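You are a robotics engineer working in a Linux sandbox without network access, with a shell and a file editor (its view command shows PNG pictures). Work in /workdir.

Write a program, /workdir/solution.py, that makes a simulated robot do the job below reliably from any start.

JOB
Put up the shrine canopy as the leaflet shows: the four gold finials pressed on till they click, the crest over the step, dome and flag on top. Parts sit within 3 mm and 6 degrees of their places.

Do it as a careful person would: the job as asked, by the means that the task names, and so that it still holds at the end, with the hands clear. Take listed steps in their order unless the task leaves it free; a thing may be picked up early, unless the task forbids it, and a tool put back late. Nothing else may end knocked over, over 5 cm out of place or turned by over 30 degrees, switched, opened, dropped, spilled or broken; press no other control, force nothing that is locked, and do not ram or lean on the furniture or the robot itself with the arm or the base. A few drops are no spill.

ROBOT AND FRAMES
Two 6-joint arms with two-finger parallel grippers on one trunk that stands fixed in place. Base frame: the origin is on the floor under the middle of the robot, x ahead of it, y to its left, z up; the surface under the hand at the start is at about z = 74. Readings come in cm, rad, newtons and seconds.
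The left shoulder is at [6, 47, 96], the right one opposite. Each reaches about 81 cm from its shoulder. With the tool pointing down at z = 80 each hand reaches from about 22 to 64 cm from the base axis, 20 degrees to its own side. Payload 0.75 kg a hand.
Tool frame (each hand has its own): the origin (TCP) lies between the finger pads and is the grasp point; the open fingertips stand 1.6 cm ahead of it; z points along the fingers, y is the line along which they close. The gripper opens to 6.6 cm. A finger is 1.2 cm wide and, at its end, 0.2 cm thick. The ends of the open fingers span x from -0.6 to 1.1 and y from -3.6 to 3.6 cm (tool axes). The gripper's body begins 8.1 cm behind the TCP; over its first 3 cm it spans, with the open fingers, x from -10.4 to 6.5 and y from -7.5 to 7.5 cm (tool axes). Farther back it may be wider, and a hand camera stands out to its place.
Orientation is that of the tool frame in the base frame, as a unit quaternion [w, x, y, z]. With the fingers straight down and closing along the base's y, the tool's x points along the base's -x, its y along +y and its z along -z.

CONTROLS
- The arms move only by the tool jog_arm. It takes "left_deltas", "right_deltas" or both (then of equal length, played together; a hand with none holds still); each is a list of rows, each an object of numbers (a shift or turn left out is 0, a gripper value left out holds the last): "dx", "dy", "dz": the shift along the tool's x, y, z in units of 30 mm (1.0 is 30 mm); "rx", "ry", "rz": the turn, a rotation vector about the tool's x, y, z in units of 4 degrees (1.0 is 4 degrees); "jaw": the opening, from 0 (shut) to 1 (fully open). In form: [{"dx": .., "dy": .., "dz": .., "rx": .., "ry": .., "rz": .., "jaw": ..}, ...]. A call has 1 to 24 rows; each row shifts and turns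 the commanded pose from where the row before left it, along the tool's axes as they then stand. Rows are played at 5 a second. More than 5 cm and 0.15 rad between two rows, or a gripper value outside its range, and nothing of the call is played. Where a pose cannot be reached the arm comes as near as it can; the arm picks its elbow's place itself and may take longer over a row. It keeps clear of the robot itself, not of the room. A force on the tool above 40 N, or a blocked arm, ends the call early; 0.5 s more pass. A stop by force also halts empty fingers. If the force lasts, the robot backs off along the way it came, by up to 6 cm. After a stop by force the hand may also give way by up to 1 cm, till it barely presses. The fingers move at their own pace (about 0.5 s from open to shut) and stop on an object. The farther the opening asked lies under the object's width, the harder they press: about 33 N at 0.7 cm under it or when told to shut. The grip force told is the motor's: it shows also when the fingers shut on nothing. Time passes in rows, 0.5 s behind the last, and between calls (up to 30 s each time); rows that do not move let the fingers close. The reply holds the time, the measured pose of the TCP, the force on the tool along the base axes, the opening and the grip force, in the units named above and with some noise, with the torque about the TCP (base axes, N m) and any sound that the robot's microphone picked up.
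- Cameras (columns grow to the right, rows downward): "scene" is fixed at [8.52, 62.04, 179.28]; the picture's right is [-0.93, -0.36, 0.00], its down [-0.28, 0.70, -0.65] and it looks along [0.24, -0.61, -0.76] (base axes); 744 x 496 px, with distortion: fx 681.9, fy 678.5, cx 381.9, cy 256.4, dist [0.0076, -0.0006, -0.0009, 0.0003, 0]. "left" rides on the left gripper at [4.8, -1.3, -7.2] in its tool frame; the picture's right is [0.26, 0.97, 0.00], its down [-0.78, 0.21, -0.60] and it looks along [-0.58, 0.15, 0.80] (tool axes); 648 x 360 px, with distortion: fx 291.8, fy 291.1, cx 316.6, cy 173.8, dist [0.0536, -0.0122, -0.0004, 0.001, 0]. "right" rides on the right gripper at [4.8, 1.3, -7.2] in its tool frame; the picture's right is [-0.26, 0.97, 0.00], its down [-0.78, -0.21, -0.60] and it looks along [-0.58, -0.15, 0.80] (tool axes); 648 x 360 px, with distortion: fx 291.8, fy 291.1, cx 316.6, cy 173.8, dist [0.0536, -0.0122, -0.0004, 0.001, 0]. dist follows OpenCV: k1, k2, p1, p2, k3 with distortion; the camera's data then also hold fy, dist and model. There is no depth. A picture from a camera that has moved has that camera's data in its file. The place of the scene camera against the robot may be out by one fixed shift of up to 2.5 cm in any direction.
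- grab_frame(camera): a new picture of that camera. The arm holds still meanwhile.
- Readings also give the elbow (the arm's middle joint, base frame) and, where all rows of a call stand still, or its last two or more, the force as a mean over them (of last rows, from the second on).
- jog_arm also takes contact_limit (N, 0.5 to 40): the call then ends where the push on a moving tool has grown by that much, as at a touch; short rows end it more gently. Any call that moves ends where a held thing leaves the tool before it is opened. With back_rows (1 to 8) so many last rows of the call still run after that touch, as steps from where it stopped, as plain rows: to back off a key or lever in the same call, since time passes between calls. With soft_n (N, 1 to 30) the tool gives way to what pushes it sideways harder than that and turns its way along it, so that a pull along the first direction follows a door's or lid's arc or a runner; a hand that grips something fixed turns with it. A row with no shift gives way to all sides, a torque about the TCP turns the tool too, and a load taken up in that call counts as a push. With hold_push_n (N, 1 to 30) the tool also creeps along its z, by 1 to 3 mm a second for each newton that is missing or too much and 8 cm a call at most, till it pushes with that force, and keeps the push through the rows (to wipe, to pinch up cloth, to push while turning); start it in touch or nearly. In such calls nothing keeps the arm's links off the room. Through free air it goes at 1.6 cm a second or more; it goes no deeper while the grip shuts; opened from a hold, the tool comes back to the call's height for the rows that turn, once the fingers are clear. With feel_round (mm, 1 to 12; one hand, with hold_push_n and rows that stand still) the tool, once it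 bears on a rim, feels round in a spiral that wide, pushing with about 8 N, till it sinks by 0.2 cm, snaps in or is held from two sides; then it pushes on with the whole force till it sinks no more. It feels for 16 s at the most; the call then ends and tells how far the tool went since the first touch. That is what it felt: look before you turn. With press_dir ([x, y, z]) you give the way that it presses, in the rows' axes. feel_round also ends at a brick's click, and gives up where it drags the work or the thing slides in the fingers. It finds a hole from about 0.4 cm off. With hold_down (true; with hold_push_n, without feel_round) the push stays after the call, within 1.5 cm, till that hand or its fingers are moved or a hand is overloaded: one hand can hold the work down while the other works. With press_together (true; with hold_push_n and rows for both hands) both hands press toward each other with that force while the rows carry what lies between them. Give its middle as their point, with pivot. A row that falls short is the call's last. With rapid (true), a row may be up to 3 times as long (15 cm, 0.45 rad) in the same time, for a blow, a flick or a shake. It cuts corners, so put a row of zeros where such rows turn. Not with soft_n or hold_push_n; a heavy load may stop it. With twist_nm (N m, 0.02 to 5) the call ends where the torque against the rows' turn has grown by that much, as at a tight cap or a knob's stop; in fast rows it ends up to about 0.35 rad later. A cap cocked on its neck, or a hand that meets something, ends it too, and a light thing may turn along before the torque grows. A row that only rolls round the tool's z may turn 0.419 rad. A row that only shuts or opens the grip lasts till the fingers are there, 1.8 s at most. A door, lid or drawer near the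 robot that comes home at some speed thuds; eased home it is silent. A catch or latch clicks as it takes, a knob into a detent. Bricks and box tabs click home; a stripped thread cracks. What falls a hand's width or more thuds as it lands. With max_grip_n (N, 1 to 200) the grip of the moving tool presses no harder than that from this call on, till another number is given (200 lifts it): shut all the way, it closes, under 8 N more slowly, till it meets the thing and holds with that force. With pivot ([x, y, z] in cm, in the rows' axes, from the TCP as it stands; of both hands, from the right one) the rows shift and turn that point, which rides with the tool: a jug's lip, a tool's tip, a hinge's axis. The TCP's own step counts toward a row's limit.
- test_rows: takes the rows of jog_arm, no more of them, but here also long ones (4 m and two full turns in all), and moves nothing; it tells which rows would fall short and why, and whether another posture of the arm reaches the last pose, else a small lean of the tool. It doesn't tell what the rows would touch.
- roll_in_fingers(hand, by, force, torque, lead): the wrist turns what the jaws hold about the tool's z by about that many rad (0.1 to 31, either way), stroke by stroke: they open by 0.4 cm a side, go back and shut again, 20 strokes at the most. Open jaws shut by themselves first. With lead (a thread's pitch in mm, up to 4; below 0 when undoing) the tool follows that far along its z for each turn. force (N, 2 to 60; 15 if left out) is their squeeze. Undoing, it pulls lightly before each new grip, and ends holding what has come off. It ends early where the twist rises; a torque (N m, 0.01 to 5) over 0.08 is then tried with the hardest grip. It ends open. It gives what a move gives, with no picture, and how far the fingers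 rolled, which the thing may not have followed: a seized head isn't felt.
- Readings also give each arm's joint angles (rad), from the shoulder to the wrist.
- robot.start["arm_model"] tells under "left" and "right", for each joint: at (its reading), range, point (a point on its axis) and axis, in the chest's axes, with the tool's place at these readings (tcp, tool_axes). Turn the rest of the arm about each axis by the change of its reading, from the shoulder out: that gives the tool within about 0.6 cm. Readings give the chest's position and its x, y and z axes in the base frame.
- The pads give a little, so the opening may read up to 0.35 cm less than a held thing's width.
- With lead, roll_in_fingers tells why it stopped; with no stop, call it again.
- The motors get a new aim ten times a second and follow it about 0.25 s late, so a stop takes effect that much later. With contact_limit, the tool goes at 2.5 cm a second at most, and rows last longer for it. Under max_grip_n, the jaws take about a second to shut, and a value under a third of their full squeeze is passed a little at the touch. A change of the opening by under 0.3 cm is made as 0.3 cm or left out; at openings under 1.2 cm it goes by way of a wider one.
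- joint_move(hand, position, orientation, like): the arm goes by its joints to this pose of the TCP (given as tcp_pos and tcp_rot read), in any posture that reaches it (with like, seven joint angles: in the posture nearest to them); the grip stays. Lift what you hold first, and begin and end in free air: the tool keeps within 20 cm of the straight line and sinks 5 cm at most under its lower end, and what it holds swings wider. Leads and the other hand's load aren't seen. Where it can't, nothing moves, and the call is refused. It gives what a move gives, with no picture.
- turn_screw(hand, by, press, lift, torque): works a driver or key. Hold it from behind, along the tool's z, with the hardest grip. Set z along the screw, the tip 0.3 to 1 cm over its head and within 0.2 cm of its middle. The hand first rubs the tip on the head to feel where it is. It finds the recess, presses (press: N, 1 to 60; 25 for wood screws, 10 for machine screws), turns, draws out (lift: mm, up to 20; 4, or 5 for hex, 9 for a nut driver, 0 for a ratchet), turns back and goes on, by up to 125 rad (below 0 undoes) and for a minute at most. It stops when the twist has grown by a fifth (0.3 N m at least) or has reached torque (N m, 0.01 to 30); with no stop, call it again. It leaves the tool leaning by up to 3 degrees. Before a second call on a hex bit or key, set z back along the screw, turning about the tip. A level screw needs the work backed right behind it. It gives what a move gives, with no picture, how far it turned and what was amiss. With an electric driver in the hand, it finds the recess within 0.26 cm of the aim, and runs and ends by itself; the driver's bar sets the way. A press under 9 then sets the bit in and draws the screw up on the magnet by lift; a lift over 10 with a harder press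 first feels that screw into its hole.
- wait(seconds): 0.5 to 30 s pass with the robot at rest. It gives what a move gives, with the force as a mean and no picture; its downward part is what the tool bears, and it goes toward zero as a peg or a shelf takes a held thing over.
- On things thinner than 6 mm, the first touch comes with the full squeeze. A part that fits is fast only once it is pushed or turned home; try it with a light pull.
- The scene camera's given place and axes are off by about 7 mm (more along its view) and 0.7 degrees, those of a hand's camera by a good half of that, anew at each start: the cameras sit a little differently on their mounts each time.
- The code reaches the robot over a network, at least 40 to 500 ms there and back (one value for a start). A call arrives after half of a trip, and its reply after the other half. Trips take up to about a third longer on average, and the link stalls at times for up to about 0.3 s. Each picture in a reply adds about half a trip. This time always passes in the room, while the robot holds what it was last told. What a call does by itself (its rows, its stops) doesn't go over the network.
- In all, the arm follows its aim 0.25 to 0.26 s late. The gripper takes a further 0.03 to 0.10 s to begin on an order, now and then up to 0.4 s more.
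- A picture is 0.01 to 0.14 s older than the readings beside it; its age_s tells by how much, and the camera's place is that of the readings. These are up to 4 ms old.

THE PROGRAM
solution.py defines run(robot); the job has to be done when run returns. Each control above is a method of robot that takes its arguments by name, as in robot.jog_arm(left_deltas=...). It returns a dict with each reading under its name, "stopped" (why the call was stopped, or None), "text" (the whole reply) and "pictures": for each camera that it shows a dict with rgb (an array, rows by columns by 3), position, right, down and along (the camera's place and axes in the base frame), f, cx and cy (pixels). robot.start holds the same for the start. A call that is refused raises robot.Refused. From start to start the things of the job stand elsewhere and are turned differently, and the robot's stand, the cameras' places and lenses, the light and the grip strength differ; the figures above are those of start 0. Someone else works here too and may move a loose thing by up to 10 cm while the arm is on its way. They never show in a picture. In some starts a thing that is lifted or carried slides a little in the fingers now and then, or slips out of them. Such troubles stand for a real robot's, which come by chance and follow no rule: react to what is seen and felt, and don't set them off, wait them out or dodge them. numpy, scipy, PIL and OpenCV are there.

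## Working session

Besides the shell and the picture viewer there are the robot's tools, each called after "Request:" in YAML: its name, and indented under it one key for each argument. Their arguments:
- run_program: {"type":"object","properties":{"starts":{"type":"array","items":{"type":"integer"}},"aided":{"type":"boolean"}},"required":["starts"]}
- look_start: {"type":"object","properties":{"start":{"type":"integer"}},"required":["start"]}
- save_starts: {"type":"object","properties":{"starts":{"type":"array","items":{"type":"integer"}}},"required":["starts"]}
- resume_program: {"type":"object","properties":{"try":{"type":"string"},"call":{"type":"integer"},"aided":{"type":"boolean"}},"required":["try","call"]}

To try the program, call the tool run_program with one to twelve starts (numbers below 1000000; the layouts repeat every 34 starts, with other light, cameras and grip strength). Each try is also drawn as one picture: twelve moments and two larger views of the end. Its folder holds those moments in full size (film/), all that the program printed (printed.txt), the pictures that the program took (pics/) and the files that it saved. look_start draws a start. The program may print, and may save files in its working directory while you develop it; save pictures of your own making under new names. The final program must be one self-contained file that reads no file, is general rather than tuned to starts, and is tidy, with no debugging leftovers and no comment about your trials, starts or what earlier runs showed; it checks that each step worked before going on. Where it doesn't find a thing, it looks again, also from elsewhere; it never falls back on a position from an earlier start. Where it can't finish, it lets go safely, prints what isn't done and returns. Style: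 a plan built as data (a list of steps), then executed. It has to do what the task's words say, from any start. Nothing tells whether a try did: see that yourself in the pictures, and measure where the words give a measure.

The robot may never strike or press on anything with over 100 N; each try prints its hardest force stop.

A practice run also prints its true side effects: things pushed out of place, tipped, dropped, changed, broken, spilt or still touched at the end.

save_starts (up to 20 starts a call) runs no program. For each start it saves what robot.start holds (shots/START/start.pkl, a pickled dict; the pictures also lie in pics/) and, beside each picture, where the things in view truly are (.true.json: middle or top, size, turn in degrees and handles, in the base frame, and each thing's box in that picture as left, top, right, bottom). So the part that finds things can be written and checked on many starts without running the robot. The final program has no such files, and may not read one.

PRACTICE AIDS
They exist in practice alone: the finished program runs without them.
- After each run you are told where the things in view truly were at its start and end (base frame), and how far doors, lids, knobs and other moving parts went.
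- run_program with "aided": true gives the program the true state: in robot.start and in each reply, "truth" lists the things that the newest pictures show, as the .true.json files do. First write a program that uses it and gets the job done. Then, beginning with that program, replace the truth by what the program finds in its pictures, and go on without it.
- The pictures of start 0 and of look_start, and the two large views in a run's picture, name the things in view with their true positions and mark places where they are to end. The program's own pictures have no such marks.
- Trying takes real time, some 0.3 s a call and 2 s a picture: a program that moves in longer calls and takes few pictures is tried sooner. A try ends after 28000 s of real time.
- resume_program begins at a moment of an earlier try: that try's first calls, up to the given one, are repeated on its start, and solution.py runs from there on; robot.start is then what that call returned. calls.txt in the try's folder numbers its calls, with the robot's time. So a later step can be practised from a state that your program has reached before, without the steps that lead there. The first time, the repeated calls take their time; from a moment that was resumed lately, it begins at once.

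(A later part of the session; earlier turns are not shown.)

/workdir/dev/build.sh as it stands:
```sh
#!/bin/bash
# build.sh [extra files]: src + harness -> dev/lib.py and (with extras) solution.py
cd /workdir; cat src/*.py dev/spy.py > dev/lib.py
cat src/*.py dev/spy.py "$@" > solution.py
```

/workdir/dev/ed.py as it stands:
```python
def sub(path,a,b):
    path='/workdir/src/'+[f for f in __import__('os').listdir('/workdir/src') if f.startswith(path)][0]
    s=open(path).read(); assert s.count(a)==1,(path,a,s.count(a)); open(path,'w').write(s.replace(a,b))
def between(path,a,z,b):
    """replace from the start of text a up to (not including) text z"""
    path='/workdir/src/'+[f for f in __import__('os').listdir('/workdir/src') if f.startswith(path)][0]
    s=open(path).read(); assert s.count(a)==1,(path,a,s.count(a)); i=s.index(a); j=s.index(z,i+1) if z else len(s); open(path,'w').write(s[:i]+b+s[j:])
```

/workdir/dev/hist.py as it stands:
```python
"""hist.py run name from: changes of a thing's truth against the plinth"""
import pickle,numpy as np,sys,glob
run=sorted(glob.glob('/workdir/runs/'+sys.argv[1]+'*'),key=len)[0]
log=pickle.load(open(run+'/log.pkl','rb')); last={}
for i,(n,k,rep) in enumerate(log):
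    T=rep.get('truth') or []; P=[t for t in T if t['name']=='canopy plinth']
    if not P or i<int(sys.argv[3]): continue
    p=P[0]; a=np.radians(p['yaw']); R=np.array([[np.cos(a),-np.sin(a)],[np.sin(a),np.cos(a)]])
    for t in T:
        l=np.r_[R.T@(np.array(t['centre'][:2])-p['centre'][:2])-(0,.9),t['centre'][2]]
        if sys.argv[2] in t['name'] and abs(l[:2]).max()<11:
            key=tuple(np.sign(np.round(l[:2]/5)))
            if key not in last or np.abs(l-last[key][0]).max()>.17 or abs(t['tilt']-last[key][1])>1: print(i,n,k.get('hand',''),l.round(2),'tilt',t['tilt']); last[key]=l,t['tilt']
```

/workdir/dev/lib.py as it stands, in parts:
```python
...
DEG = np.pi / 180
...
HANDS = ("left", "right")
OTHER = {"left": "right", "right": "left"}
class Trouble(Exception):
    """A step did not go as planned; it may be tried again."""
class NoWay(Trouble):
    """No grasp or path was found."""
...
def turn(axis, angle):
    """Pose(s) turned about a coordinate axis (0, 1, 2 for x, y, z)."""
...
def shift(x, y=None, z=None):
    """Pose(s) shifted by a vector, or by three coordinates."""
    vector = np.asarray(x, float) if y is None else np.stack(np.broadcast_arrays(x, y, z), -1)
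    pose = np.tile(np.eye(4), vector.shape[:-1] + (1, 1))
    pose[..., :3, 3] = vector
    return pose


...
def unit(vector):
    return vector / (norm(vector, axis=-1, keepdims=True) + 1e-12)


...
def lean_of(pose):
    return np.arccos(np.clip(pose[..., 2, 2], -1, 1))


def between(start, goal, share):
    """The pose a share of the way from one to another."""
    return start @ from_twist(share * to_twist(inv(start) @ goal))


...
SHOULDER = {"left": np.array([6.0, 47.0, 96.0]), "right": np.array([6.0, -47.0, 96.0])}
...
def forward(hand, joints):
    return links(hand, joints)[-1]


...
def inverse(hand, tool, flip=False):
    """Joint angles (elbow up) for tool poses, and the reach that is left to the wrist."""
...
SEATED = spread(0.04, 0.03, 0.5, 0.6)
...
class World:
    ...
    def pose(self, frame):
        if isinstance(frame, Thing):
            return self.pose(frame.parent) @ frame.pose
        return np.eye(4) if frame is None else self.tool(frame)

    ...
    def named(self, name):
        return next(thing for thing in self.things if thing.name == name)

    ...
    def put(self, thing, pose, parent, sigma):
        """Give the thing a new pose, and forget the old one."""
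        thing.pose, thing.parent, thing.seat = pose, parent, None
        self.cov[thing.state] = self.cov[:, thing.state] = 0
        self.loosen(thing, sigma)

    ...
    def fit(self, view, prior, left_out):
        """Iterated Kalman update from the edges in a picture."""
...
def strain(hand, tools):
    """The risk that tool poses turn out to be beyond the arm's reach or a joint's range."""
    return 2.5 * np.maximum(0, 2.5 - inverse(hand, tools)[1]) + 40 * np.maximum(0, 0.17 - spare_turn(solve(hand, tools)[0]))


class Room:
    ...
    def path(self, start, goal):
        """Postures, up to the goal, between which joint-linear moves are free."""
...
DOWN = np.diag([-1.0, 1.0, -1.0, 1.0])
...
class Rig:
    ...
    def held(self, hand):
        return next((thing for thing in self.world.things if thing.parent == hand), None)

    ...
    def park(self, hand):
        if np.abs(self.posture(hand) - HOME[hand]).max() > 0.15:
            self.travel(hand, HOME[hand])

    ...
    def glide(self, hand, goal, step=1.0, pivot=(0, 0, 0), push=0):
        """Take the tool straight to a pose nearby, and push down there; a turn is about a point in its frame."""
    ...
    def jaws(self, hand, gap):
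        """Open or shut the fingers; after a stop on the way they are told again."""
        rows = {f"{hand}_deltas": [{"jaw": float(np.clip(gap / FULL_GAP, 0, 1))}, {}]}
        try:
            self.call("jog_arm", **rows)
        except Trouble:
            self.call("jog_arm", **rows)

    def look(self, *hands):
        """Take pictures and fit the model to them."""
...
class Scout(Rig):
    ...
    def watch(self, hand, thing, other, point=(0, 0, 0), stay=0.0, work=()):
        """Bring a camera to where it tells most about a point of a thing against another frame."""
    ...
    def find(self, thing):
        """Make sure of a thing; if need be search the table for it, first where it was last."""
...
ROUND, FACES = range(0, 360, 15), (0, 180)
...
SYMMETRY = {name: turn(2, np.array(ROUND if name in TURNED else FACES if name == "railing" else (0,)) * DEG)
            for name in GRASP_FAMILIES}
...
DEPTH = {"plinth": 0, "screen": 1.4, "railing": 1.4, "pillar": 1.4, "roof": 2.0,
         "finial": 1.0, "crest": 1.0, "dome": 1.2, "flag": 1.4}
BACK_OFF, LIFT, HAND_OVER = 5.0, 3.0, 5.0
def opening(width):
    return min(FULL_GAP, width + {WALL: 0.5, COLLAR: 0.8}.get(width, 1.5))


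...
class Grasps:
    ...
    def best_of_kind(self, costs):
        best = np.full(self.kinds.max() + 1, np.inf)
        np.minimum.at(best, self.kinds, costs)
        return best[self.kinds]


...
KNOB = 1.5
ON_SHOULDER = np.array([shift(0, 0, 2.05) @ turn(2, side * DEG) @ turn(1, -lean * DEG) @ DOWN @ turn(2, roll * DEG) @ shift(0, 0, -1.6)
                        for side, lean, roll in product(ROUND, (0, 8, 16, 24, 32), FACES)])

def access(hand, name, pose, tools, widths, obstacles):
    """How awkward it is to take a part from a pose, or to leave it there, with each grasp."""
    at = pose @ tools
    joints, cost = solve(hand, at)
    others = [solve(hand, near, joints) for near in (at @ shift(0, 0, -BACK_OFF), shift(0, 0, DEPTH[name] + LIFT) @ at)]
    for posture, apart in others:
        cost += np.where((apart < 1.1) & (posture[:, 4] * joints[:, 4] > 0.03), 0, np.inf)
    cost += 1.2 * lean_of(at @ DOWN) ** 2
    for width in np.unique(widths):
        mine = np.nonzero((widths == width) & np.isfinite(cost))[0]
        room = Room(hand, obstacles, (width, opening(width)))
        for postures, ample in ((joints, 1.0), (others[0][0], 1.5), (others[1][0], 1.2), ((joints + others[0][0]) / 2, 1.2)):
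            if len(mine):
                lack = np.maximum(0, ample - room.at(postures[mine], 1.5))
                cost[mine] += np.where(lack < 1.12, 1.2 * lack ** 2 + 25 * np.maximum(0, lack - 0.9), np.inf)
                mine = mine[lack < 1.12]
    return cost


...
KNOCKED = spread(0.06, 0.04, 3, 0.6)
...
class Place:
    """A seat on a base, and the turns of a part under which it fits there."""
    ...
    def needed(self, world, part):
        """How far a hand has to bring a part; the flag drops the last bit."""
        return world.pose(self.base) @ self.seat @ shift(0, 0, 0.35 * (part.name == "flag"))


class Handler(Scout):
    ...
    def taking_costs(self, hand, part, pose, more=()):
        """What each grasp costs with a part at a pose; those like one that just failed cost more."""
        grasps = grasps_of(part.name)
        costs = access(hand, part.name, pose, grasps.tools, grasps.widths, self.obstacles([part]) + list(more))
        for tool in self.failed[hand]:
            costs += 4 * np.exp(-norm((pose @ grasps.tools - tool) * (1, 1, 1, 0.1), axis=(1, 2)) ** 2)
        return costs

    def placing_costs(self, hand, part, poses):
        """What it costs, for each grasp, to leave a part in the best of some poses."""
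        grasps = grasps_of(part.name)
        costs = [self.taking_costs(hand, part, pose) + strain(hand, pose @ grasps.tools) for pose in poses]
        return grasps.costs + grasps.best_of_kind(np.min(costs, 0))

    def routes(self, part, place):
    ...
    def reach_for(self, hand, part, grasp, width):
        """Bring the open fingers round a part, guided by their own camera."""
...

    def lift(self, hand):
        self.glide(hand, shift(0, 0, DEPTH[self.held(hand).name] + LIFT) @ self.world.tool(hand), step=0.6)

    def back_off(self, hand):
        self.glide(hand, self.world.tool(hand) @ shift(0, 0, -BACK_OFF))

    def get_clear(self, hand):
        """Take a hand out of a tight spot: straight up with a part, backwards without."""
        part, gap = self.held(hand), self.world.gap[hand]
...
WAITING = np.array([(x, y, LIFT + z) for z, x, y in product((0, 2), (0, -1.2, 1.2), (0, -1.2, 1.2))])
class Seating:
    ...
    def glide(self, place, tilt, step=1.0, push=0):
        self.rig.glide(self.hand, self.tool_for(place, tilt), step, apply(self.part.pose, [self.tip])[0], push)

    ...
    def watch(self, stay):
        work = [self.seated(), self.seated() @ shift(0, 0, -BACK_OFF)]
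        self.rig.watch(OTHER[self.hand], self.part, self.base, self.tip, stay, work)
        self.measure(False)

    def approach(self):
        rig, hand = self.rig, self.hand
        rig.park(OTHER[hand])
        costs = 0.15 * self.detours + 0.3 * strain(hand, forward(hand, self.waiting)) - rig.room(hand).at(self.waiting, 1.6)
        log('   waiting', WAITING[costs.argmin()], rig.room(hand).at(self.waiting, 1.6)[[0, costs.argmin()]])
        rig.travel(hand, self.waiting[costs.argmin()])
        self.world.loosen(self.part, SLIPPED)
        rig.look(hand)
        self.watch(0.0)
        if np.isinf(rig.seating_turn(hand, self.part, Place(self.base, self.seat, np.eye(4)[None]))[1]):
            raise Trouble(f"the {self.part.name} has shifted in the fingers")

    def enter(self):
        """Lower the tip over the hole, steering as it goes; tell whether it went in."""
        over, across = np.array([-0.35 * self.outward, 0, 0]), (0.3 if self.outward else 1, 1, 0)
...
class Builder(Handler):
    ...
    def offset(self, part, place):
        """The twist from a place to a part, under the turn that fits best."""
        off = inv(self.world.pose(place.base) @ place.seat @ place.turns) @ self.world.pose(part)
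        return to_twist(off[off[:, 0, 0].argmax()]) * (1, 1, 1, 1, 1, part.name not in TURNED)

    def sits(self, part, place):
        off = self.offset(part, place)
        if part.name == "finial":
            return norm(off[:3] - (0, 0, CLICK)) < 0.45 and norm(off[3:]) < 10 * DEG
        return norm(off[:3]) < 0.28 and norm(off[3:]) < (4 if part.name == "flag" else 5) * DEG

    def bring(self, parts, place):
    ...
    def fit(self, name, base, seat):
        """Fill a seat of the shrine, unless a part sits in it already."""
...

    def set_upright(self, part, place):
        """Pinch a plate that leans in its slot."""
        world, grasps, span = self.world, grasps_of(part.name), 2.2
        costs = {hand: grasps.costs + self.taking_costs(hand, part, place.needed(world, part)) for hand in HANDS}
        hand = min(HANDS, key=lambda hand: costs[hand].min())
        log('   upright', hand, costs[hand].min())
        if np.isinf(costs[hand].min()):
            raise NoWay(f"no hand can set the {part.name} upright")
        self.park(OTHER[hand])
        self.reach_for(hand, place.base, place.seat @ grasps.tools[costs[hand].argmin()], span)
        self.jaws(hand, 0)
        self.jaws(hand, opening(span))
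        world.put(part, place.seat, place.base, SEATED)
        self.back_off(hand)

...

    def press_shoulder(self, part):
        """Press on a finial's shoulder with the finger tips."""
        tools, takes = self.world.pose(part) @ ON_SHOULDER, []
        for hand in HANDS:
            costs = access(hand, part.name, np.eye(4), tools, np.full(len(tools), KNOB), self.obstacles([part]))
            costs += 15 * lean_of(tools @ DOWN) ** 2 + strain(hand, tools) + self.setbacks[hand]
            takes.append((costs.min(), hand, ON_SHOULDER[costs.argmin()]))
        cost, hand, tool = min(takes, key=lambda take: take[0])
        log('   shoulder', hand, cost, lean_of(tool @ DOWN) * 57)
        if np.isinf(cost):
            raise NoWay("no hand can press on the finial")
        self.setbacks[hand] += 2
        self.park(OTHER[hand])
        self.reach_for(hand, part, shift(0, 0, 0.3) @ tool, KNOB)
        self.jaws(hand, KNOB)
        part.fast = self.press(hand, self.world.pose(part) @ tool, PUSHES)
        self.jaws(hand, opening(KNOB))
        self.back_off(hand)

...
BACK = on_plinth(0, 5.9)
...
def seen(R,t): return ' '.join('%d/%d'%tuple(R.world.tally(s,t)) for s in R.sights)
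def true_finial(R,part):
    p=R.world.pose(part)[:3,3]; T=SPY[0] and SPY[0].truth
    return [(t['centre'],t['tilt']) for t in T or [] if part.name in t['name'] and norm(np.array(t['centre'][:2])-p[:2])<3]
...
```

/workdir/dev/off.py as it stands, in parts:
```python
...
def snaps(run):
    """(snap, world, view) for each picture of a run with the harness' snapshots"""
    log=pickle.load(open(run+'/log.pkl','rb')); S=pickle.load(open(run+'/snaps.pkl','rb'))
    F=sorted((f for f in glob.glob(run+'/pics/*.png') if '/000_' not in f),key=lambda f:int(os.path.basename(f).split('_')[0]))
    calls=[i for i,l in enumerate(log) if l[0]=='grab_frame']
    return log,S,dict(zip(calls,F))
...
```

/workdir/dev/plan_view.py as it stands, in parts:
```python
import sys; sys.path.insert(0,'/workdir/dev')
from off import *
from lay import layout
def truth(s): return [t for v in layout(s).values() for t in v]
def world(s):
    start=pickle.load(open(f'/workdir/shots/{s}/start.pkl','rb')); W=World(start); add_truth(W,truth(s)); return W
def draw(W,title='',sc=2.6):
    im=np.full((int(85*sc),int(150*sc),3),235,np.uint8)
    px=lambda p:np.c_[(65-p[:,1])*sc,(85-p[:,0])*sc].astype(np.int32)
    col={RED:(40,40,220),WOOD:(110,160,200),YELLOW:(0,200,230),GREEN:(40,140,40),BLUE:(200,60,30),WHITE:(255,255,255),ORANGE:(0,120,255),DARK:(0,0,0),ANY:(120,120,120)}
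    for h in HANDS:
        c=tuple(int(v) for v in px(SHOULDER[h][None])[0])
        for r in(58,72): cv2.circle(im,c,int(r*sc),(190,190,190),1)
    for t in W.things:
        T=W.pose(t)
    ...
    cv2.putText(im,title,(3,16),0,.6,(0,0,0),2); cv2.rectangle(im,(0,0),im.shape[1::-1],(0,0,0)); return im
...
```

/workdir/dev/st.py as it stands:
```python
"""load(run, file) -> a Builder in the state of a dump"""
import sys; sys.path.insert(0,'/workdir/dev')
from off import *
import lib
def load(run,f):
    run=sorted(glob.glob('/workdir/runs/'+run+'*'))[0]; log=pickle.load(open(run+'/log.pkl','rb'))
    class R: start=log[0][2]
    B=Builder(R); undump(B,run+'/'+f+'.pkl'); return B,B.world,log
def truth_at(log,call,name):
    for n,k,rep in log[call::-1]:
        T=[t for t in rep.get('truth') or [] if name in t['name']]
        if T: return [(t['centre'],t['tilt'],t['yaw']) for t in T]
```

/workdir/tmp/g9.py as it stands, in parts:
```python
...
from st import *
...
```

```bash
cd /workdir && python3 tmp/g9.py 033_start37 439 right; python3 - <<'EOF'
import sys; sys.path.insert(0,'/workdir/dev')
from st import *
for run,h,cs in (('033_start37','right',range(434,442)),('033_start36','left',range(145,153))):
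    log=pickle.load(open('/workdir/runs/'+run+'/log.pkl','rb'))
    for c in cs:
        n,k,rep=log[c]
        if 'clock' in rep:
            j=np.delete(rep[h+'_joint angles'],2)
            print(c,n,rep[h+'_tcp_pos'],j,rep[h+'_contact_force'],rep[h+'_finger_gap'],'reach %.1f'%inverse(h,forward(h,j))[1], k.get('position'))
    print()
EOF
awk '$1>=335 && $1<=365' runs/033_start36/log.txt | cut -c1-200; python3 tmp/z2.py 033_start36:dome:861 033_start36:dome:886 033_start36:pillar:0:328 033_start36:pillar:0:339
```

```text
held ['pillar']
439 joint_move 0.00 [56.88  6.58 92.11] []
439 joint_move 0.17 [56.98  6.48 93.08] []
439 joint_move 0.33 [57.08  6.36 94.04] []
439 joint_move 0.50 [57.17  6.23 95.01] []
439 joint_move 0.67 [57.25  6.09 95.97] []
439 joint_move 0.83 [57.32  5.93 96.93] []
439 joint_move 1.00 [57.38  5.77 97.89] []
434 jog_arm [56.54, 6.82, 88.07] [ 0.96  1.14  0.61 -0.98  0.7   1.16] [-13.7, -21.9, 3.0] 3.59 reach 1.3 None
435 jog_arm [56.56, 6.82, 88.04] [ 0.96  1.14  0.61 -0.99  0.7   1.16] [-5.3, -8.5, 3.3] 3.59 reach 1.3 None
436 jog_arm [56.56, 6.79, 88.04] [ 0.96  1.14  0.61 -0.99  0.7   1.16] [-10.8, -17.4, 3.0] 1.79 reach 1.3 None
437 jog_arm [56.49, 6.75, 92.19] [ 0.96  1.09  0.56 -0.89  0.76  1.04] [0.4, -0.6, -6.0] 1.79 reach 1.0 None
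439 joint_move [56.97, 5.95, 98.0] [ 0.94  0.98  0.63 -0.88  0.73  0.98] [-3.9, -6.5, -3.0] 1.79 reach 1.4 [51.207712069967, -5.2993813231898645, 135.4825792182239]
440 joint_move [49.93, -13.6, 130.98] [ 0.69 -0.01  1.41 -0.53  0.2   0.64] [9.5, 11.5, 6.1] 1.79 reach 10.9 [48.89176469452222, -14.475899266093078, 133.0177603160397]
441 joint_move [34.33, -21.15, 97.83] [ 0.72 -0.28  2.5  -0.49 -0.1   0.39] [8.5, 7.4, -1.9] 1.79 reach 35.8 [34.14180293780605, -21.115037432454276, 98.83882580447303]

146 jog_arm [63.75, 29.46, 84.33] [ 0.19  1.1   0.5   0.33  1.51 -1.44] [-2.0, 0.6, 2.7] 2.08 reach 0.7 None
147 jog_arm [63.45, 29.5, 83.18] [ 0.19  1.1   0.54  0.33  1.49 -1.45] [13.7, -1.9, 2.1] 2.08 reach 0.9 None
148 jog_arm [63.61, 29.44, 84.28] [ 0.19  1.11  0.48  0.33  1.53 -1.44] [-27.0, 6.1, -0.5] 2.08 reach 0.6 None
149 jog_arm [63.65, 29.42, 84.31] [ 0.19  1.12  0.46  0.33  1.54 -1.44] [-25.6, 6.2, 0.6] 0.5 reach 0.5 None
150 joint_move [63.68, 27.82, 85.75] [ 0.22  1.09  0.48  0.32  1.52 -1.4 ] [-17.7, 4.0, -2.0] 0.5 reach 0.6 [55.44829897799868, 22.946615263111067, 126.8421893960335]
151 joint_move [35.2, -8.6, 100.88] [ 0.94  0.82  0.57  0.48  1.39 -1.49] [16.5, -23.5, 5.8] 0.5 reach 1.1 [34.90366835596067, -8.456815662526353, 104.2204964082814]
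152 joint_move [48.43, 4.76, 89.67] [ 0.67  0.81  0.9   0.35  1.24 -0.99] [21.0, -15.5, -0.9] 0.5 reach 3.7 [48.7190435959017, 4.6987575160995565, 92.76764868538777]

 335    confirm parts tray [True, True]
 339    confirm pillar [False, False]
 348    confirm pillar [True, True]
 348 pillar left 239 cost 2.1 45.0 [ 0.   0.  11.8]
 353       close 5.0 0 [ 0.05  0.13 -0.15] [-16.1, 6.0, -1.1]
 353       close 2.0 0 [0.04 0.11 2.85] [-16.1, 6.0, -1.1]
 354       close 2.0 1 [-0.14  0.08 -0.08] [-16.5, 8.7, -0.1]
 355       close 2.0 2 [ 0.05 -0.14 -0.03] [-16.3, 7.8, -1.5]
 357       close 0 0 [ 0.08 -0.16  1.97] [1.5, -0.9, 2.6]
 358       close 0 1 [-0.04  0.04 -0.1 ] [-2.8, -0.1, 2.7]
 361    waiting [-1.2 -1.2  5. ] [-0.   1.6]
```

View /workdir/tmp/m1.png

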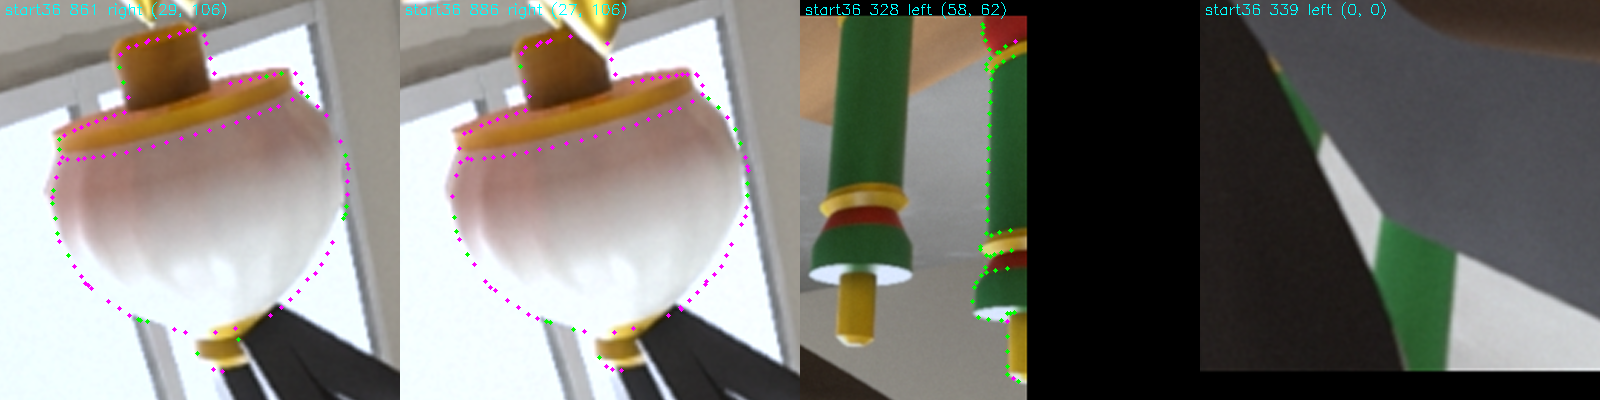

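```bash
cd /workdir && python3 dev/hist.py 033_start36 pillar 100 | head -30; sed -n 60,119p src/10_maths.py
```

```text
362 joint_move left [  3.8   1.5 105.9] tilt 0
363 joint_move left [ 9.3  0.8 95.5] tilt 1
364 joint_move left [ 9.1  5.8 89.2] tilt 1
366 grab_frame  [ 9.2  5.9 89.4] tilt 0
371 jog_arm  [ 7.4  5.8 85.8] tilt 0
374 jog_arm  [ 7.3  5.8 85. ] tilt 1
375 jog_arm  [ 7.3  5.8 84.7] tilt 1
377 jog_arm  [ 7.4  5.9 83.9] tilt 1
380 jog_arm  [ 7.4  5.9 83.2] tilt 0
404 joint_move left [-8.4  6.4 89.4] tilt 0
407 joint_move right [-8.2  6.5 89.4] tilt 0
412 jog_arm  [-7.3  5.8 85.7] tilt 0
415 jog_arm  [-7.2  5.8 85.3] tilt 0
416 jog_arm  [-7.2  5.9 85.1] tilt 0
417 jog_arm  [-7.3  5.9 84.9] tilt 0
418 jog_arm  [-7.3  5.9 84.3] tilt 1
421 jog_arm  [-7.4  5.9 83.3] tilt 0
451 joint_move left [ 7.5 -7.7 87.4] tilt 1
458 jog_arm  [ 7.2 -6.1 85.4] tilt 1
461 jog_arm  [ 7.2 -6.1 84.9] tilt 1
462 jog_arm  [ 7.3 -6.  84.7] tilt 2
464 jog_arm  [ 7.5 -5.9 83.9] tilt 2
467 jog_arm  [ 7.4 -5.9 83.2] tilt 0
490 joint_move left [-6.9 -7.7 92.6] tilt 0
491 joint_move left [-6.8 -7.7 87.6] tilt 0
492 wait  [-6.8 -7.7 87.4] tilt 0
497 grab_frame  [-6.9 -7.7 87.2] tilt 1
498 jog_arm  [-7.3 -6.  85.7] tilt 0
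501 jog_arm  [-7.3 -6.  85.2] tilt 0
502 jog_arm  [-7.2 -5.9 84.9] tilt 0

def between(start, goal, share):
    """The pose a share of the way from one to another."""
    return start @ from_twist(share * to_twist(inv(start) @ goal))


def apart_by(start, goal):
    """How far the rim of a board moves between two poses."""
    twist = to_twist(inv(start) @ goal)
    return norm(twist[:2]) + 10 * abs(twist[5])


SHOULDER = {"left": np.array([6.0, 47.0, 96.0]), "right": np.array([6.0, -47.0, 96.0])}
MIRROR = {"left": np.array([-1, 1, 1, -1, 1, -1]), "right": np.ones(6)}
JOINT_AXES = (2, 1, 1, 2, 1, 2)
UPPER_ARM, FOREARM, HAND_LENGTH = np.array([5.955, 0.0, 30.0]), 30.0, 19.974
JOINT_LOW = np.array([-3.05, -1.81, 0.2, -3.05, -1.83, -3.05])
JOINT_HIGH = np.array([3.05, 1.22, 3.1, 3.05, 2.19, 3.05])


def links(hand, joints):
    """Frames of the six joints, and last that of the tool, for joint angles (..., 6)."""
    joints = np.asarray(joints) * MIRROR[hand]
    steps = (SHOULDER[hand], (0, 0, 0), UPPER_ARM, (0, 0, FOREARM), (0, 0, 0), (0, 0, 0))
    frames, frame = [], np.eye(4)
    for k, (step, axis) in enumerate(zip(steps, JOINT_AXES)):
        frame = frame @ shift(step) @ turn(axis, joints[..., k])
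        frames.append(frame)
    return frames + [frame @ shift(0, 0, HAND_LENGTH)]


def forward(hand, joints):
    return links(hand, joints)[-1]


def jacobian(hand, joints):
    """Twist of the tool, in its own frame, for each joint's turn."""
    frames = links(hand, joints)
    back = inv(frames[-1])
    columns = [adjoint(back @ frame)[:, 3 + axis] for frame, axis in zip(frames, JOINT_AXES)]
    return np.array(columns).T * MIRROR[hand]


def inverse(hand, tool, flip=False):
    """Joint angles (elbow up) for tool poses, and the reach that is left to the wrist."""
    wrist = tool[..., :3, 3] - HAND_LENGTH * tool[..., :3, 2] - SHOULDER[hand]
    upper, crook = norm(UPPER_ARM), np.arctan2(UPPER_ARM[0], UPPER_ARM[2])
    span = norm(wrist, axis=-1)
    bend = np.arccos(np.clip((span ** 2 - upper ** 2 - FOREARM ** 2) / (2 * upper * FOREARM), -1, 1))
    waist = heading(wrist)
    pitch = (np.arctan2(norm(wrist[..., :2], axis=-1), wrist[..., 2]) - crook
             - np.arctan2(FOREARM * np.sin(bend), upper + FOREARM * np.cos(bend)))
    rest = turn(1, -pitch - bend - crook) @ turn(2, -waist) @ tool
    roll, nod = heading(rest[..., :3, 2]), lean_of(rest)
    spin = np.arctan2(rest[..., 2, 1], -rest[..., 2, 0])
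    half = np.where(flip, np.pi, 0.0)
    joints = [waist, pitch, bend + crook, wrap(roll + half), np.where(flip, -nod, nod), wrap(spin + half)]
    return np.stack(joints, -1) * MIRROR[hand], upper + FOREARM - span
```

```bash
cd /workdir && python3 - <<'EOF'
import sys; sys.path.insert(0,'/workdir/dev')
from st import *
S=pickle.load(open('/workdir/runs/033_start36/snaps.pkl','rb'))
for s in S:
    if 300<=s['call']<=356: print(s['call'],s['hand'],[(p[:3,3].round(1).tolist(),n) for nm,p,n in s['things'] if nm=='pillar'])
log=pickle.load(open('/workdir/runs/033_start36/log.pkl','rb'))
for c in (1,140,153,328,348): print(c,truth_at(log,c,'pillar'))
EOF
```

```text
300 left [([57.4, 32.1, 76.0], (0, 0)), ([57.0, 26.5, 76.0], (0, 0)), ([56.6, 20.9, 76.0], (0, 0)), ([56.2, 15.3, 76.0], (0, 0))]
301 right [([57.4, 32.1, 76.0], (43, 46)), ([57.0, 26.5, 76.0], (59, 60)), ([56.6, 20.9, 76.0], (25, 29)), ([56.2, 15.3, 76.0], (0, 0))]
303 left [([57.4, 32.1, 76.0], (0, 0)), ([57.0, 26.5, 76.0], (0, 0)), ([56.6, 20.9, 76.0], (0, 0)), ([56.2, 15.3, 76.0], (0, 0))]
304 right [([57.4, 32.1, 76.0], (50, 52)), ([57.0, 26.5, 76.0], (60, 62)), ([56.6, 20.9, 76.0], (26, 33)), ([56.2, 15.3, 76.0], (0, 0))]
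306 left [([57.4, 32.1, 76.0], (0, 0)), ([57.0, 26.5, 76.0], (0, 0)), ([56.6, 20.9, 76.0], (0, 0)), ([56.2, 15.3, 76.0], (0, 0))]
307 right [([57.4, 32.1, 76.0], (32, 33)), ([57.0, 26.5, 76.0], (39, 41)), ([56.6, 20.9, 76.0], (15, 16)), ([56.2, 15.3, 76.0], (0, 0))]
309 left [([57.4, 32.1, 76.0], (0, 0)), ([57.0, 26.5, 76.0], (0, 0)), ([56.6, 20.9, 76.0], (0, 0)), ([56.2, 15.3, 76.0], (0, 0))]
310 right [([57.4, 32.1, 76.0], (19, 21)), ([57.0, 26.5, 76.0], (29, 32)), ([56.6, 20.9, 76.0], (5, 7)), ([56.2, 15.3, 76.0], (0, 0))]
314 left [([57.4, 32.1, 76.0], (0, 0)), ([57.0, 26.5, 76.0], (0, 0)), ([56.6, 20.9, 76.0], (0, 0)), ([56.1, 15.3, 76.0], (0, 0))]
315 right [([57.4, 32.1, 76.0], (67, 72)), ([57.0, 26.5, 76.0], (63, 67)), ([56.6, 20.9, 76.0], (37, 42)), ([56.2, 15.3, 76.0], (11, 23))]
322 left [([57.4, 32.1, 76.0], (0, 0)), ([57.0, 26.5, 76.0], (0, 0)), ([56.6, 20.9, 76.0], (0, 0)), ([56.2, 15.3, 76.0], (0, 0))]
323 left [([57.4, 32.1, 76.0], (0, 0)), ([57.0, 26.5, 76.0], (0, 0)), ([56.6, 20.9, 76.0], (0, 0)), ([56.1, 15.3, 76.0], (0, 0))]
328 left [([57.4, 32.1, 76.0], (58, 62)), ([57.0, 26.5, 76.0], (89, 96)), ([56.6, 20.9, 76.0], (72, 76)), ([56.1, 15.3, 76.0], (1, 78))]
332 left [([57.4, 32.1, 76.0], (67, 72)), ([57.0, 26.5, 76.0], (0, 0)), ([56.6, 20.9, 76.0], (76, 80)), ([56.2, 15.3, 76.0], (12, 79))]
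335 left [([57.4, 32.1, 76.0], (68, 73)), ([57.0, 26.5, 76.0], (0, 0)), ([56.6, 20.9, 76.0], (74, 77)), ([56.2, 15.3, 76.0], (14, 76))]
338 left [([57.4, 32.1, 76.0], (0, 0)), ([57.0, 26.5, 76.0], (0, 0)), ([56.6, 20.9, 76.0], (36, 41)), ([56.1, 15.3, 76.0], (10, 147))]
339 left [([57.4, 32.1, 76.0], (0, 0)), ([57.0, 26.5, 76.0], (0, 0)), ([56.6, 20.9, 76.0], (38, 39)), ([56.1, 15.3, 76.0], (11, 151))]
342 left [([57.4, 32.1, 76.0], (0, 0)), ([57.0, 26.5, 76.0], (9, 11)), ([56.6, 20.9, 76.0], (95, 97)), ([0.0, 0.0, -1000.0], (0, 0))]
345 left [([57.4, 32.1, 76.0], (66, 69)), ([57.0, 26.5, 76.0], (47, 50)), ([56.6, 20.9, 76.0], (32, 32)), ([55.9, 15.1, 76.4], (116, 145))]
348 left [([57.4, 32.1, 76.0], (69, 72)), ([57.0, 26.5, 76.0], (51, 55)), ([56.6, 20.9, 76.0], (33, 36)), ([56.0, 15.1, 76.4], (128, 149))]
353 left [([57.4, 32.1, 76.0], (0, 0)), ([57.0, 26.5, 76.0], (0, 0)), ([56.6, 20.9, 76.0], (0, 0)), ([55.9, 15.1, 76.3], (71, 73))]
1 [([56.8, 34.5, 82.4], 0, -93.0), ([56.5, 28.9, 82.4], 0, -93.0), ([56.3, 23.3, 82.4], 0, -93.0), ([56.1, 17.7, 82.4], 0, -93.0)]
140 [([56.8, 34.5, 82.4], 0, -93.0), ([56.5, 28.9, 82.4], 0, -93.0), ([56.3, 23.3, 82.4], 0, -93.0), ([56.1, 17.7, 82.4], 0, -93.0)]
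153 [([57.1, 32.5, 82.4], 0, -93.0), ([56.7, 26.9, 82.4], 0, -94.0), ([56.4, 21.3, 82.4], 0, -94.0), ([54.3, 14.6, 82.4], 17, -95.0)]
328 [([57.1, 32.5, 82.4], 0, -93.0), ([56.7, 26.9, 82.4], 0, -94.0), ([56.4, 21.3, 82.4], 0, -94.0), ([54.1, 14.1, 82.4], 20, -95.0)]
348 [([57.1, 32.5, 82.4], 0, -93.0), ([56.7, 26.9, 82.4], 0, -94.0), ([56.4, 21.3, 82.4], 0, -94.0), ([54.3, 13.9, 82.4], 20, -98.0)]
```

```bash
cd /workdir && cat > tmp/e3.py <<'EOF'
import sys; sys.path.insert(0,'/workdir/dev')
from ed import *
sub('85','''        rig.look(hand)
        self.watch(0.0)
''','''        rig.look(hand)
        self.watch(0.0)
''')
sub('85','''            raise Trouble(f"the {self.part.name} has shifted in the fingers")
''','''            raise Trouble(f"the {self.part.name} has shifted in the fingers")
        if WAITING[costs.argmin(), :2].any():
            self.glide(WAITING[costs.argmin()] * (0, 0, 1), self.tilt)
''')
between('90','''    def set_upright(self''','''    def press_shoulder(self''','''    def best_hand(self, part, tools, gaps, extra=0):
        """The hand, and which of some tool poses, to work on a part with the finger tips."""
        obstacles = self.obstacles([part])
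        costs = {hand: access(hand, part.name, np.eye(4), tools, gaps, obstacles) + strain(hand, tools)
                 + extra + self.setbacks[hand] for hand in HANDS}
        hand = min(HANDS, key=lambda hand: costs[hand].min())
        log('   best hand', hand, costs[hand].min(), tools[costs[hand].argmin()][:3, 2])
        if np.isinf(costs[hand].min()):
            raise NoWay(f"no hand can get at the {part.name}")
        self.setbacks[hand] += 2
        self.park(OTHER[hand])
        return hand, costs[hand].argmin()

    def set_upright(self, screen, place):
        """Centre the top of the screen between the finger tips, without squeezing it."""
        tools = place.needed(self.world, screen) @ ASTRIDE
        hand, index = self.best_hand(screen, tools, np.full(len(tools), SWAY))
        self.reach_for(hand, place.base, place.seat @ ASTRIDE[index], SWAY)
        self.jaws(hand, 0.8 + 1.4 * abs(ASTRIDE[index, 1, 2]))
        self.jaws(hand, opening(SWAY))
        self.world.put(screen, place.seat, place.base, SEATED)
        self.back_off(hand)

    def check_screen(self, base, seat):
        """Before the roof goes on, see whether a pillar has tipped the screen in its slot, and put that right."""
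        world, screen = self.world, self.world.named("screen")
        place = Place(world.named(base), seat, SYMMETRY["screen"])
        if world.named("roof").parent is not world.named("roof tray"):
            return
        with suppress(NoWay):
            for tries_left in (3, 2, 1, 0):
                world.put(screen, screen.pose, screen.parent, KNOCKED)
                self.find(screen)
                log('   checked', self.offset(screen, place) * (1, 1, 1, 57, 57, 57), seen(self, screen), true_finial(self, screen))
                if not tries_left or not self.sits(screen, place) or abs(self.offset(screen, place)[3]) < 2.2 * DEG:
                    break
                self.set_upright(screen, place)
        self.setbacks.clear()
        self.fit("screen", base, seat)

''')
between('90','''        tools, takes = self.world.pose(part) @ ON_SHOULDER''','''        self.reach_for(hand, part, shift(0, 0, 0.3) @ tool, KNOB)''','''        tools = self.world.pose(part) @ ON_SHOULDER
        hand, index = self.best_hand(part, tools, np.full(len(tools), KNOB), 15 * lean_of(tools @ DOWN) ** 2)
        tool = ON_SHOULDER[index]
''')
sub('90','''        return norm(off[:3]) < 0.28 and norm(off[3:]) < (4 if part.name == "flag" else 5) * DEG
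''','''        off[3] *= 0.6 if part.name == "screen" else 1
        return norm(off[:3]) < 0.28 and norm(off[3:]) < (4 if part.name == "flag" else 5) * DEG
''')
sub('70','''

def access(hand''','''# The finger tips either side of the screen's top, which can be so far from side to side.
SWAY = 2.6
ASTRIDE = np.array([shift(0, -0.1, 10.3) @ turn(0, lean * DEG) @ turn(1, side * DEG) @ DOWN @ turn(2, roll * DEG) @ shift(0, 0, -0.9)
                    for lean, side, roll in product((0, 10, 20, 30), range(-45, 46, 15), FACES)])


def access(hand''')
between('80','''    def lift(self, hand):''','''    def back_off(self''','''    def lift(self, hand):
        """Draw the held part out of its seat and up; at the end of the arm's reach, also a little inwards."""
        for height in (DEPTH[self.held(hand).name] + 0.3, LIFT - 0.3):
            goal = shift(0, 0, height) @ self.world.tool(hand)
            short = max(0, 0.45 - inverse(hand, goal)[1])
            self.glide(hand, shift(short * unit(SHOULDER[hand] - goal[:3, 3])) @ goal, step=0.6)

''')
sub('80','''        for tool in self.failed[hand]:
''','''        costs += strain(hand, pose @ grasps.tools)
        for tool in self.failed[hand]:
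''')
sub('80','''        costs = [self.taking_costs(hand, part, pose) + strain(hand, pose @ grasps.tools) for pose in poses]
        return grasps.costs + grasps.best_of_kind(np.min(costs, 0))
''','''        return grasps.costs + grasps.best_of_kind(np.min([self.taking_costs(hand, part, pose) for pose in poses], 0))
''')
EOF
python3 tmp/e3.py; bash dev/build.sh; cat > tmp/t1.py <<'EOF'
import sys; sys.path.insert(0,'/workdir/dev')
from st import *
import lib
lib.log=print
for run in sorted(glob.glob('/workdir/runs/032*'))+sorted(glob.glob('/workdir/runs/033*')):
    B,W,log=load(run.split('/')[-1],'state_15'); B.park=lambda h:None
    t=W.named('screen'); tools=W.pose(t.parent)@BACK[1]@ASTRIDE
    print(run[-8:],W.pose(t)[:2,3],end='')
    try: B.best_hand(t,tools,np.full(len(tools),SWAY))
    except Exception as e: print(e)
EOF
python3 tmp/t1.py
(FAST=1 OMP_NUM_THREADS=1 python3 dev/mock.py $(seq 0 2 33) > tmp/mockA.txt 2>&1 &); (FAST=1 OMP_NUM_THREADS=1 python3 dev/mock.py $(seq 1 2 33) > tmp/mockB.txt 2>&1 &); ls tmp/mock*
```

```text
_start34 [ 39.29 -19.22]   best hand right 0.03588817220028438 [ 0.  0. -1.]
_start38 [47.46  0.  ]   best hand left 0.3336607105077284 [ 0.33 -0.26 -0.91]
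_start40 [43.04  0.22]   best hand left 0.16246672429603476 [ 0.18 -0.25 -0.95]
_start41 [ 47.75 -20.24]   best hand right 0.047793045146750576 [-0. -0. -1.]
_start43 [44.54 -3.55]   best hand right 0.15015843273847607 [ 0.17  0.26 -0.95]
_start44 [51.7   0.24]   best hand left 0.5818728266040673 [ 0.49 -0.25 -0.84]
_start45 [43.84 -0.04]   best hand right 0.23169388275193725 [ 0.18  0.26 -0.95]
_start47 [43.52 -7.81]   best hand right 0.06347973719101313 [ 0.17 -0.   -0.98]
_start48 [ 43.52 -12.77]   best hand right 0.034301323913660156 [ 0.  0. -1.]
_start52 [38.6   0.17]   best hand left 0.11724908113180547 [ 0.   -0.26 -0.97]
_start54 [48.22 -3.78]   best hand right 0.2563336598897007 [ 0.33  0.26 -0.91]
_start55 [41.57 -0.05]   best hand left 0.140910805185868 [ 0.17 -0.26 -0.95]
_start36 [48.01  0.13]   best hand left 0.3884400821483854 [ 0.33 -0.26 -0.91]
_start37 [ 47.74 -15.02]   best hand right 0.04498096391889019 [ 0. -0. -1.]
_start38 [47.34  0.03]   best hand left 0.32647596757850955 [ 0.33 -0.26 -0.91]
_start39 [38.94 -9.22]   best hand right 0.024404324254916576 [-0.  0. -1.]
_start42 [46.2  -5.09]   best hand right 0.1501563246774055 [ 0.18  0.25 -0.95]
_start44 [51.96  0.23]   best hand left 0.6166845662567757 [ 0.49 -0.24 -0.84]
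tmp/mockA.txt
tmp/mockB.txt
```

```bash
cd /workdir && for f in runs/*/log.txt; do awk -v f=$f '/==/{step=$0} /TEXT.*held thing left/{print f, $1, "|", substr(step,1,50)}' $f; done; echo; for f in runs/03*/log.txt runs/029*/log.txt; do echo -n "$(echo $f | cut -d/ -f2):$(grep -m1 -E '^ *[0-9]+ (dome|flag|screen) (left|right)' $f | awk '{print $2}') "; done
```

```text
runs/025_start6/log.txt 1032 | 1013 == dome t 1156.5 cpu 191
runs/027_start10/log.txt 736 |  668 == back right finial t 797.6 cpu 106
runs/027_start2/log.txt 1048 | 1012 == flag t 1327.3 cpu 137
runs/027_start7/log.txt 752 |  707 == front right finial t 934.4 cpu 121
runs/030_start24/log.txt 842 |  829 == dome t 984.8 cpu 199
runs/031_start32/log.txt 952 |  942 == dome t 1039.3 cpu 191
runs/033_start42/log.txt 110 |   98 == get the dome out of the way t 205.3 cpu 10

030_start12:dome 030_start15:flag 030_start16:dome 030_start17:dome 030_start19:dome 030_start2:flag 030_start20:screen 030_start23:flag 030_start24:dome 030_start31:dome 030_start32:flag 030_start8:flag 031_start1:screen 031_start12:dome 031_start2:flag 031_start23:flag 031_start25:screen 031_start28:flag 031_start29:screen 031_start3:flag 031_start32:dome 031_start33:dome 031_start5:dome 031_start8:flag 032_start34:dome 032_start38:dome 032_start40:flag 032_start41:dome 032_start43:flag 032_start44:flag 032_start45:screen 032_start47:flag 032_start48:dome 032_start52:dome 032_start54:screen 032_start55:screen 033_start36:flag 033_start37:flag 033_start38:dome 033_start39:dome 033_start42:flag 033_start44:flag 029_start11:dome 029_start12:dome 029_start13:flag 029_start14:dome 029_start2:flag 029_start5:dome 029_start8:flag 029_start9:flag 
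```

```bash
cd /workdir && awk '$1>=640 && $1<=680' runs/033_start42/log.txt | cut -c1-200; python3 - <<'EOF'
import sys; sys.path.insert(0,'/workdir/dev')
from st import *
log=pickle.load(open('/workdir/runs/033_start42/log.pkl','rb'))
last=None
for c,(n,k,rep) in enumerate(log[:700]):
    T=[(t['name'],t['centre'],t['tilt'],t['yaw']) for t in rep.get('truth') or [] if t['name'] in('canopy roof',)]
    if T and T!=last: print(c,n,T); last=T
S=pickle.load(open('/workdir/runs/033_start42/snaps.pkl','rb'))
for s in S:
    if 600<=s['call']<=665: print(s['call'],s['hand'],[(nm,p[:3,3].round(1).tolist(),n) for nm,p,n in s['things'] if nm in('roof','roof tray')])
EOF
```

```text
 642    confirm screen [True, True]
 642    checked [-0.03 -0.05  0.01 -0.47  0.01  0.07] 116/122 [([46.5, -4.6, 81.5], 0)]
 642 == roof t 895.1 cpu 174
 642 roof right 57 cost 0.2 15.0 [ 0.12 -0.2   3.47]
 647 !! TROUBLE the roof has moved | fit bring fetch take pick reach_for
 653    confirm screen [True, True]
 653    checked [-0.02 -0.05 -0.   -0.7  -0.08  0.02] 111/122 [([46.5, -4.6, 81.5], 0)]
 653 roof right 93 cost 0.5 15.0 [0.22 0.06 3.47]
 658       close 5.0 0 [-0.17  0.   -0.06] [2.1, -0.2, 4.9]
 658       close 2.0 0 [-0.17 -0.    2.94] [2.1, -0.2, 4.9]
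 659       close 2.0 1 [ 0.1  -0.01  0.08] [3.7, -0.9, 4.9]
 660       close 0 0 [ 0.08 -0.02  2.07] [3.7, -0.9, 4.9]
 661       close 0 1 [ 0.07 -0.04  0.05] [3.1, -1.4, 4.5]
 664    waiting [0. 0. 3.] [1.6 1.6]
 672    tip [-0.08  0.09  2.66] rot [ 0.07 -0.55  0.13] [-7.6, -8.2, -2.8] 122/138 184/204 0/0 70/113 [([40.7, -4.5, 95.3], 1)]
 675    tip [-0.02 -0.08  0.76] rot [-0.31 -0.26 -0.13] [14.4, 15.8, 0.0] 118/137 167/190 0/0 35/60 [([40.5, -4.5, 93.3], 0)]
0 start [('canopy roof', [55.8, -37.9, 77.7], 0, -93.0)]
645 joint_move [('canopy roof', [53.6, -39.8, 77.7], 0, -92.0)]
663 jog_arm [('canopy roof', [53.4, -39.9, 82.0], 1, -92.0)]
664 grab_frame [('canopy roof', [53.4, -39.9, 82.1], 1, -92.0)]
665 joint_move [('canopy roof', [53.8, -41.6, 93.2], 1, -92.0)]
666 joint_move [('canopy roof', [40.6, -4.6, 95.2], 1, -91.0)]
667 wait [('canopy roof', [40.6, -4.5, 95.2], 1, -91.0)]
669 joint_move [('canopy roof', [40.7, -4.5, 95.3], 1, -91.0)]
673 jog_arm [('canopy roof', [40.5, -4.5, 93.4], 0, -91.0)]
674 grab_frame [('canopy roof', [40.5, -4.5, 93.3], 0, -91.0)]
676 jog_arm [('canopy roof', [40.5, -4.6, 93.3], 0, -91.0)]
677 jog_arm [('canopy roof', [40.7, -4.5, 92.8], 0, -91.0)]
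678 jog_arm [('canopy roof', [40.5, -4.6, 92.7], 1, -91.0)]
679 jog_arm [('canopy roof', [40.7, -4.6, 91.9], 1, -91.0)]
682 jog_arm [('canopy roof', [40.7, -4.5, 91.0], 0, -92.0)]
685 jog_arm [('canopy roof', [40.6, -4.5, 90.7], 0, -92.0)]
687 grab_frame [('canopy roof', [40.6, -4.5, 90.7], 0, -91.0)]
689 jog_arm [('canopy roof', [40.6, -4.5, 90.7], 0, -92.0)]
603 left [('roof tray', [50.2, -38.3, 74.0], (4, 4)), ('roof', [55.2, -38.6, 76.0], (42, 49))]
606 left [('roof tray', [50.2, -38.3, 74.0], (4, 4)), ('roof', [55.2, -38.6, 76.0], (43, 54))]
607 right [('roof tray', [50.2, -38.3, 74.0], (0, 0)), ('roof', [55.2, -38.6, 76.0], (0, 0))]
609 left [('roof tray', [50.2, -38.3, 74.0], (6, 6)), ('roof', [55.2, -38.6, 76.0], (44, 48))]
610 right [('roof tray', [50.2, -38.3, 74.0], (0, 0)), ('roof', [55.2, -38.6, 76.0], (0, 0))]
615 left [('roof tray', [50.2, -38.3, 74.0], (5, 5)), ('roof', [55.2, -38.6, 76.0], (35, 38))]
616 right [('roof tray', [50.2, -38.3, 74.0], (0, 0)), ('roof', [55.2, -38.6, 76.0], (0, 0))]
618 left [('roof tray', [50.2, -38.3, 74.0], (5, 5)), ('roof', [55.2, -38.6, 76.0], (29, 31))]
619 right [('roof tray', [50.2, -38.3, 74.0], (0, 0)), ('roof', [55.2, -38.6, 76.0], (0, 0))]
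623 left [('roof tray', [50.2, -38.3, 74.0], (16, 18)), ('roof', [55.2, -38.6, 76.0], (89, 96))]
624 right [('roof tray', [50.2, -38.3, 74.0], (0, 0)), ('roof', [55.2, -38.6, 76.0], (0, 0))]
631 right [('roof tray', [50.2, -38.3, 74.0], (20, 21)), ('roof', [55.2, -38.6, 76.0], (7, 7))]
633 right [('roof tray', [50.2, -38.3, 74.0], (16, 16)), ('roof', [55.2, -38.6, 76.0], (0, 0))]
641 right [('roof tray', [50.2, -38.3, 74.0], (19, 19)), ('roof', [55.2, -38.6, 76.0], (62, 62))]
642 right [('roof tray', [50.2, -38.3, 74.0], (19, 19)), ('roof', [55.2, -38.6, 76.0], (60, 60))]
647 right [('roof tray', [47.9, -40.1, 74.0], (0, 12)), ('roof', [52.9, -40.4, 76.0], (110, 138))]
652 right [('roof tray', [47.9, -39.6, 74.0], (4, 10)), ('roof', [52.9, -40.2, 76.0], (0, 2))]
653 right [('roof tray', [47.9, -39.6, 74.0], (10, 10)), ('roof', [52.9, -40.2, 76.0], (0, 2))]
658 right [('roof tray', [48.0, -39.6, 74.0], (1, 39)), ('roof', [52.9, -40.3, 76.0], (120, 168))]
660 right [('roof tray', [48.0, -39.6, 74.0], (0, 22)), ('roof', [52.9, -40.3, 76.0], (123, 164))]
664 right [('roof tray', [50.2, -38.2, 74.0], (12, 12)), ('roof', [52.7, -40.4, 80.4], (125, 137))]
```

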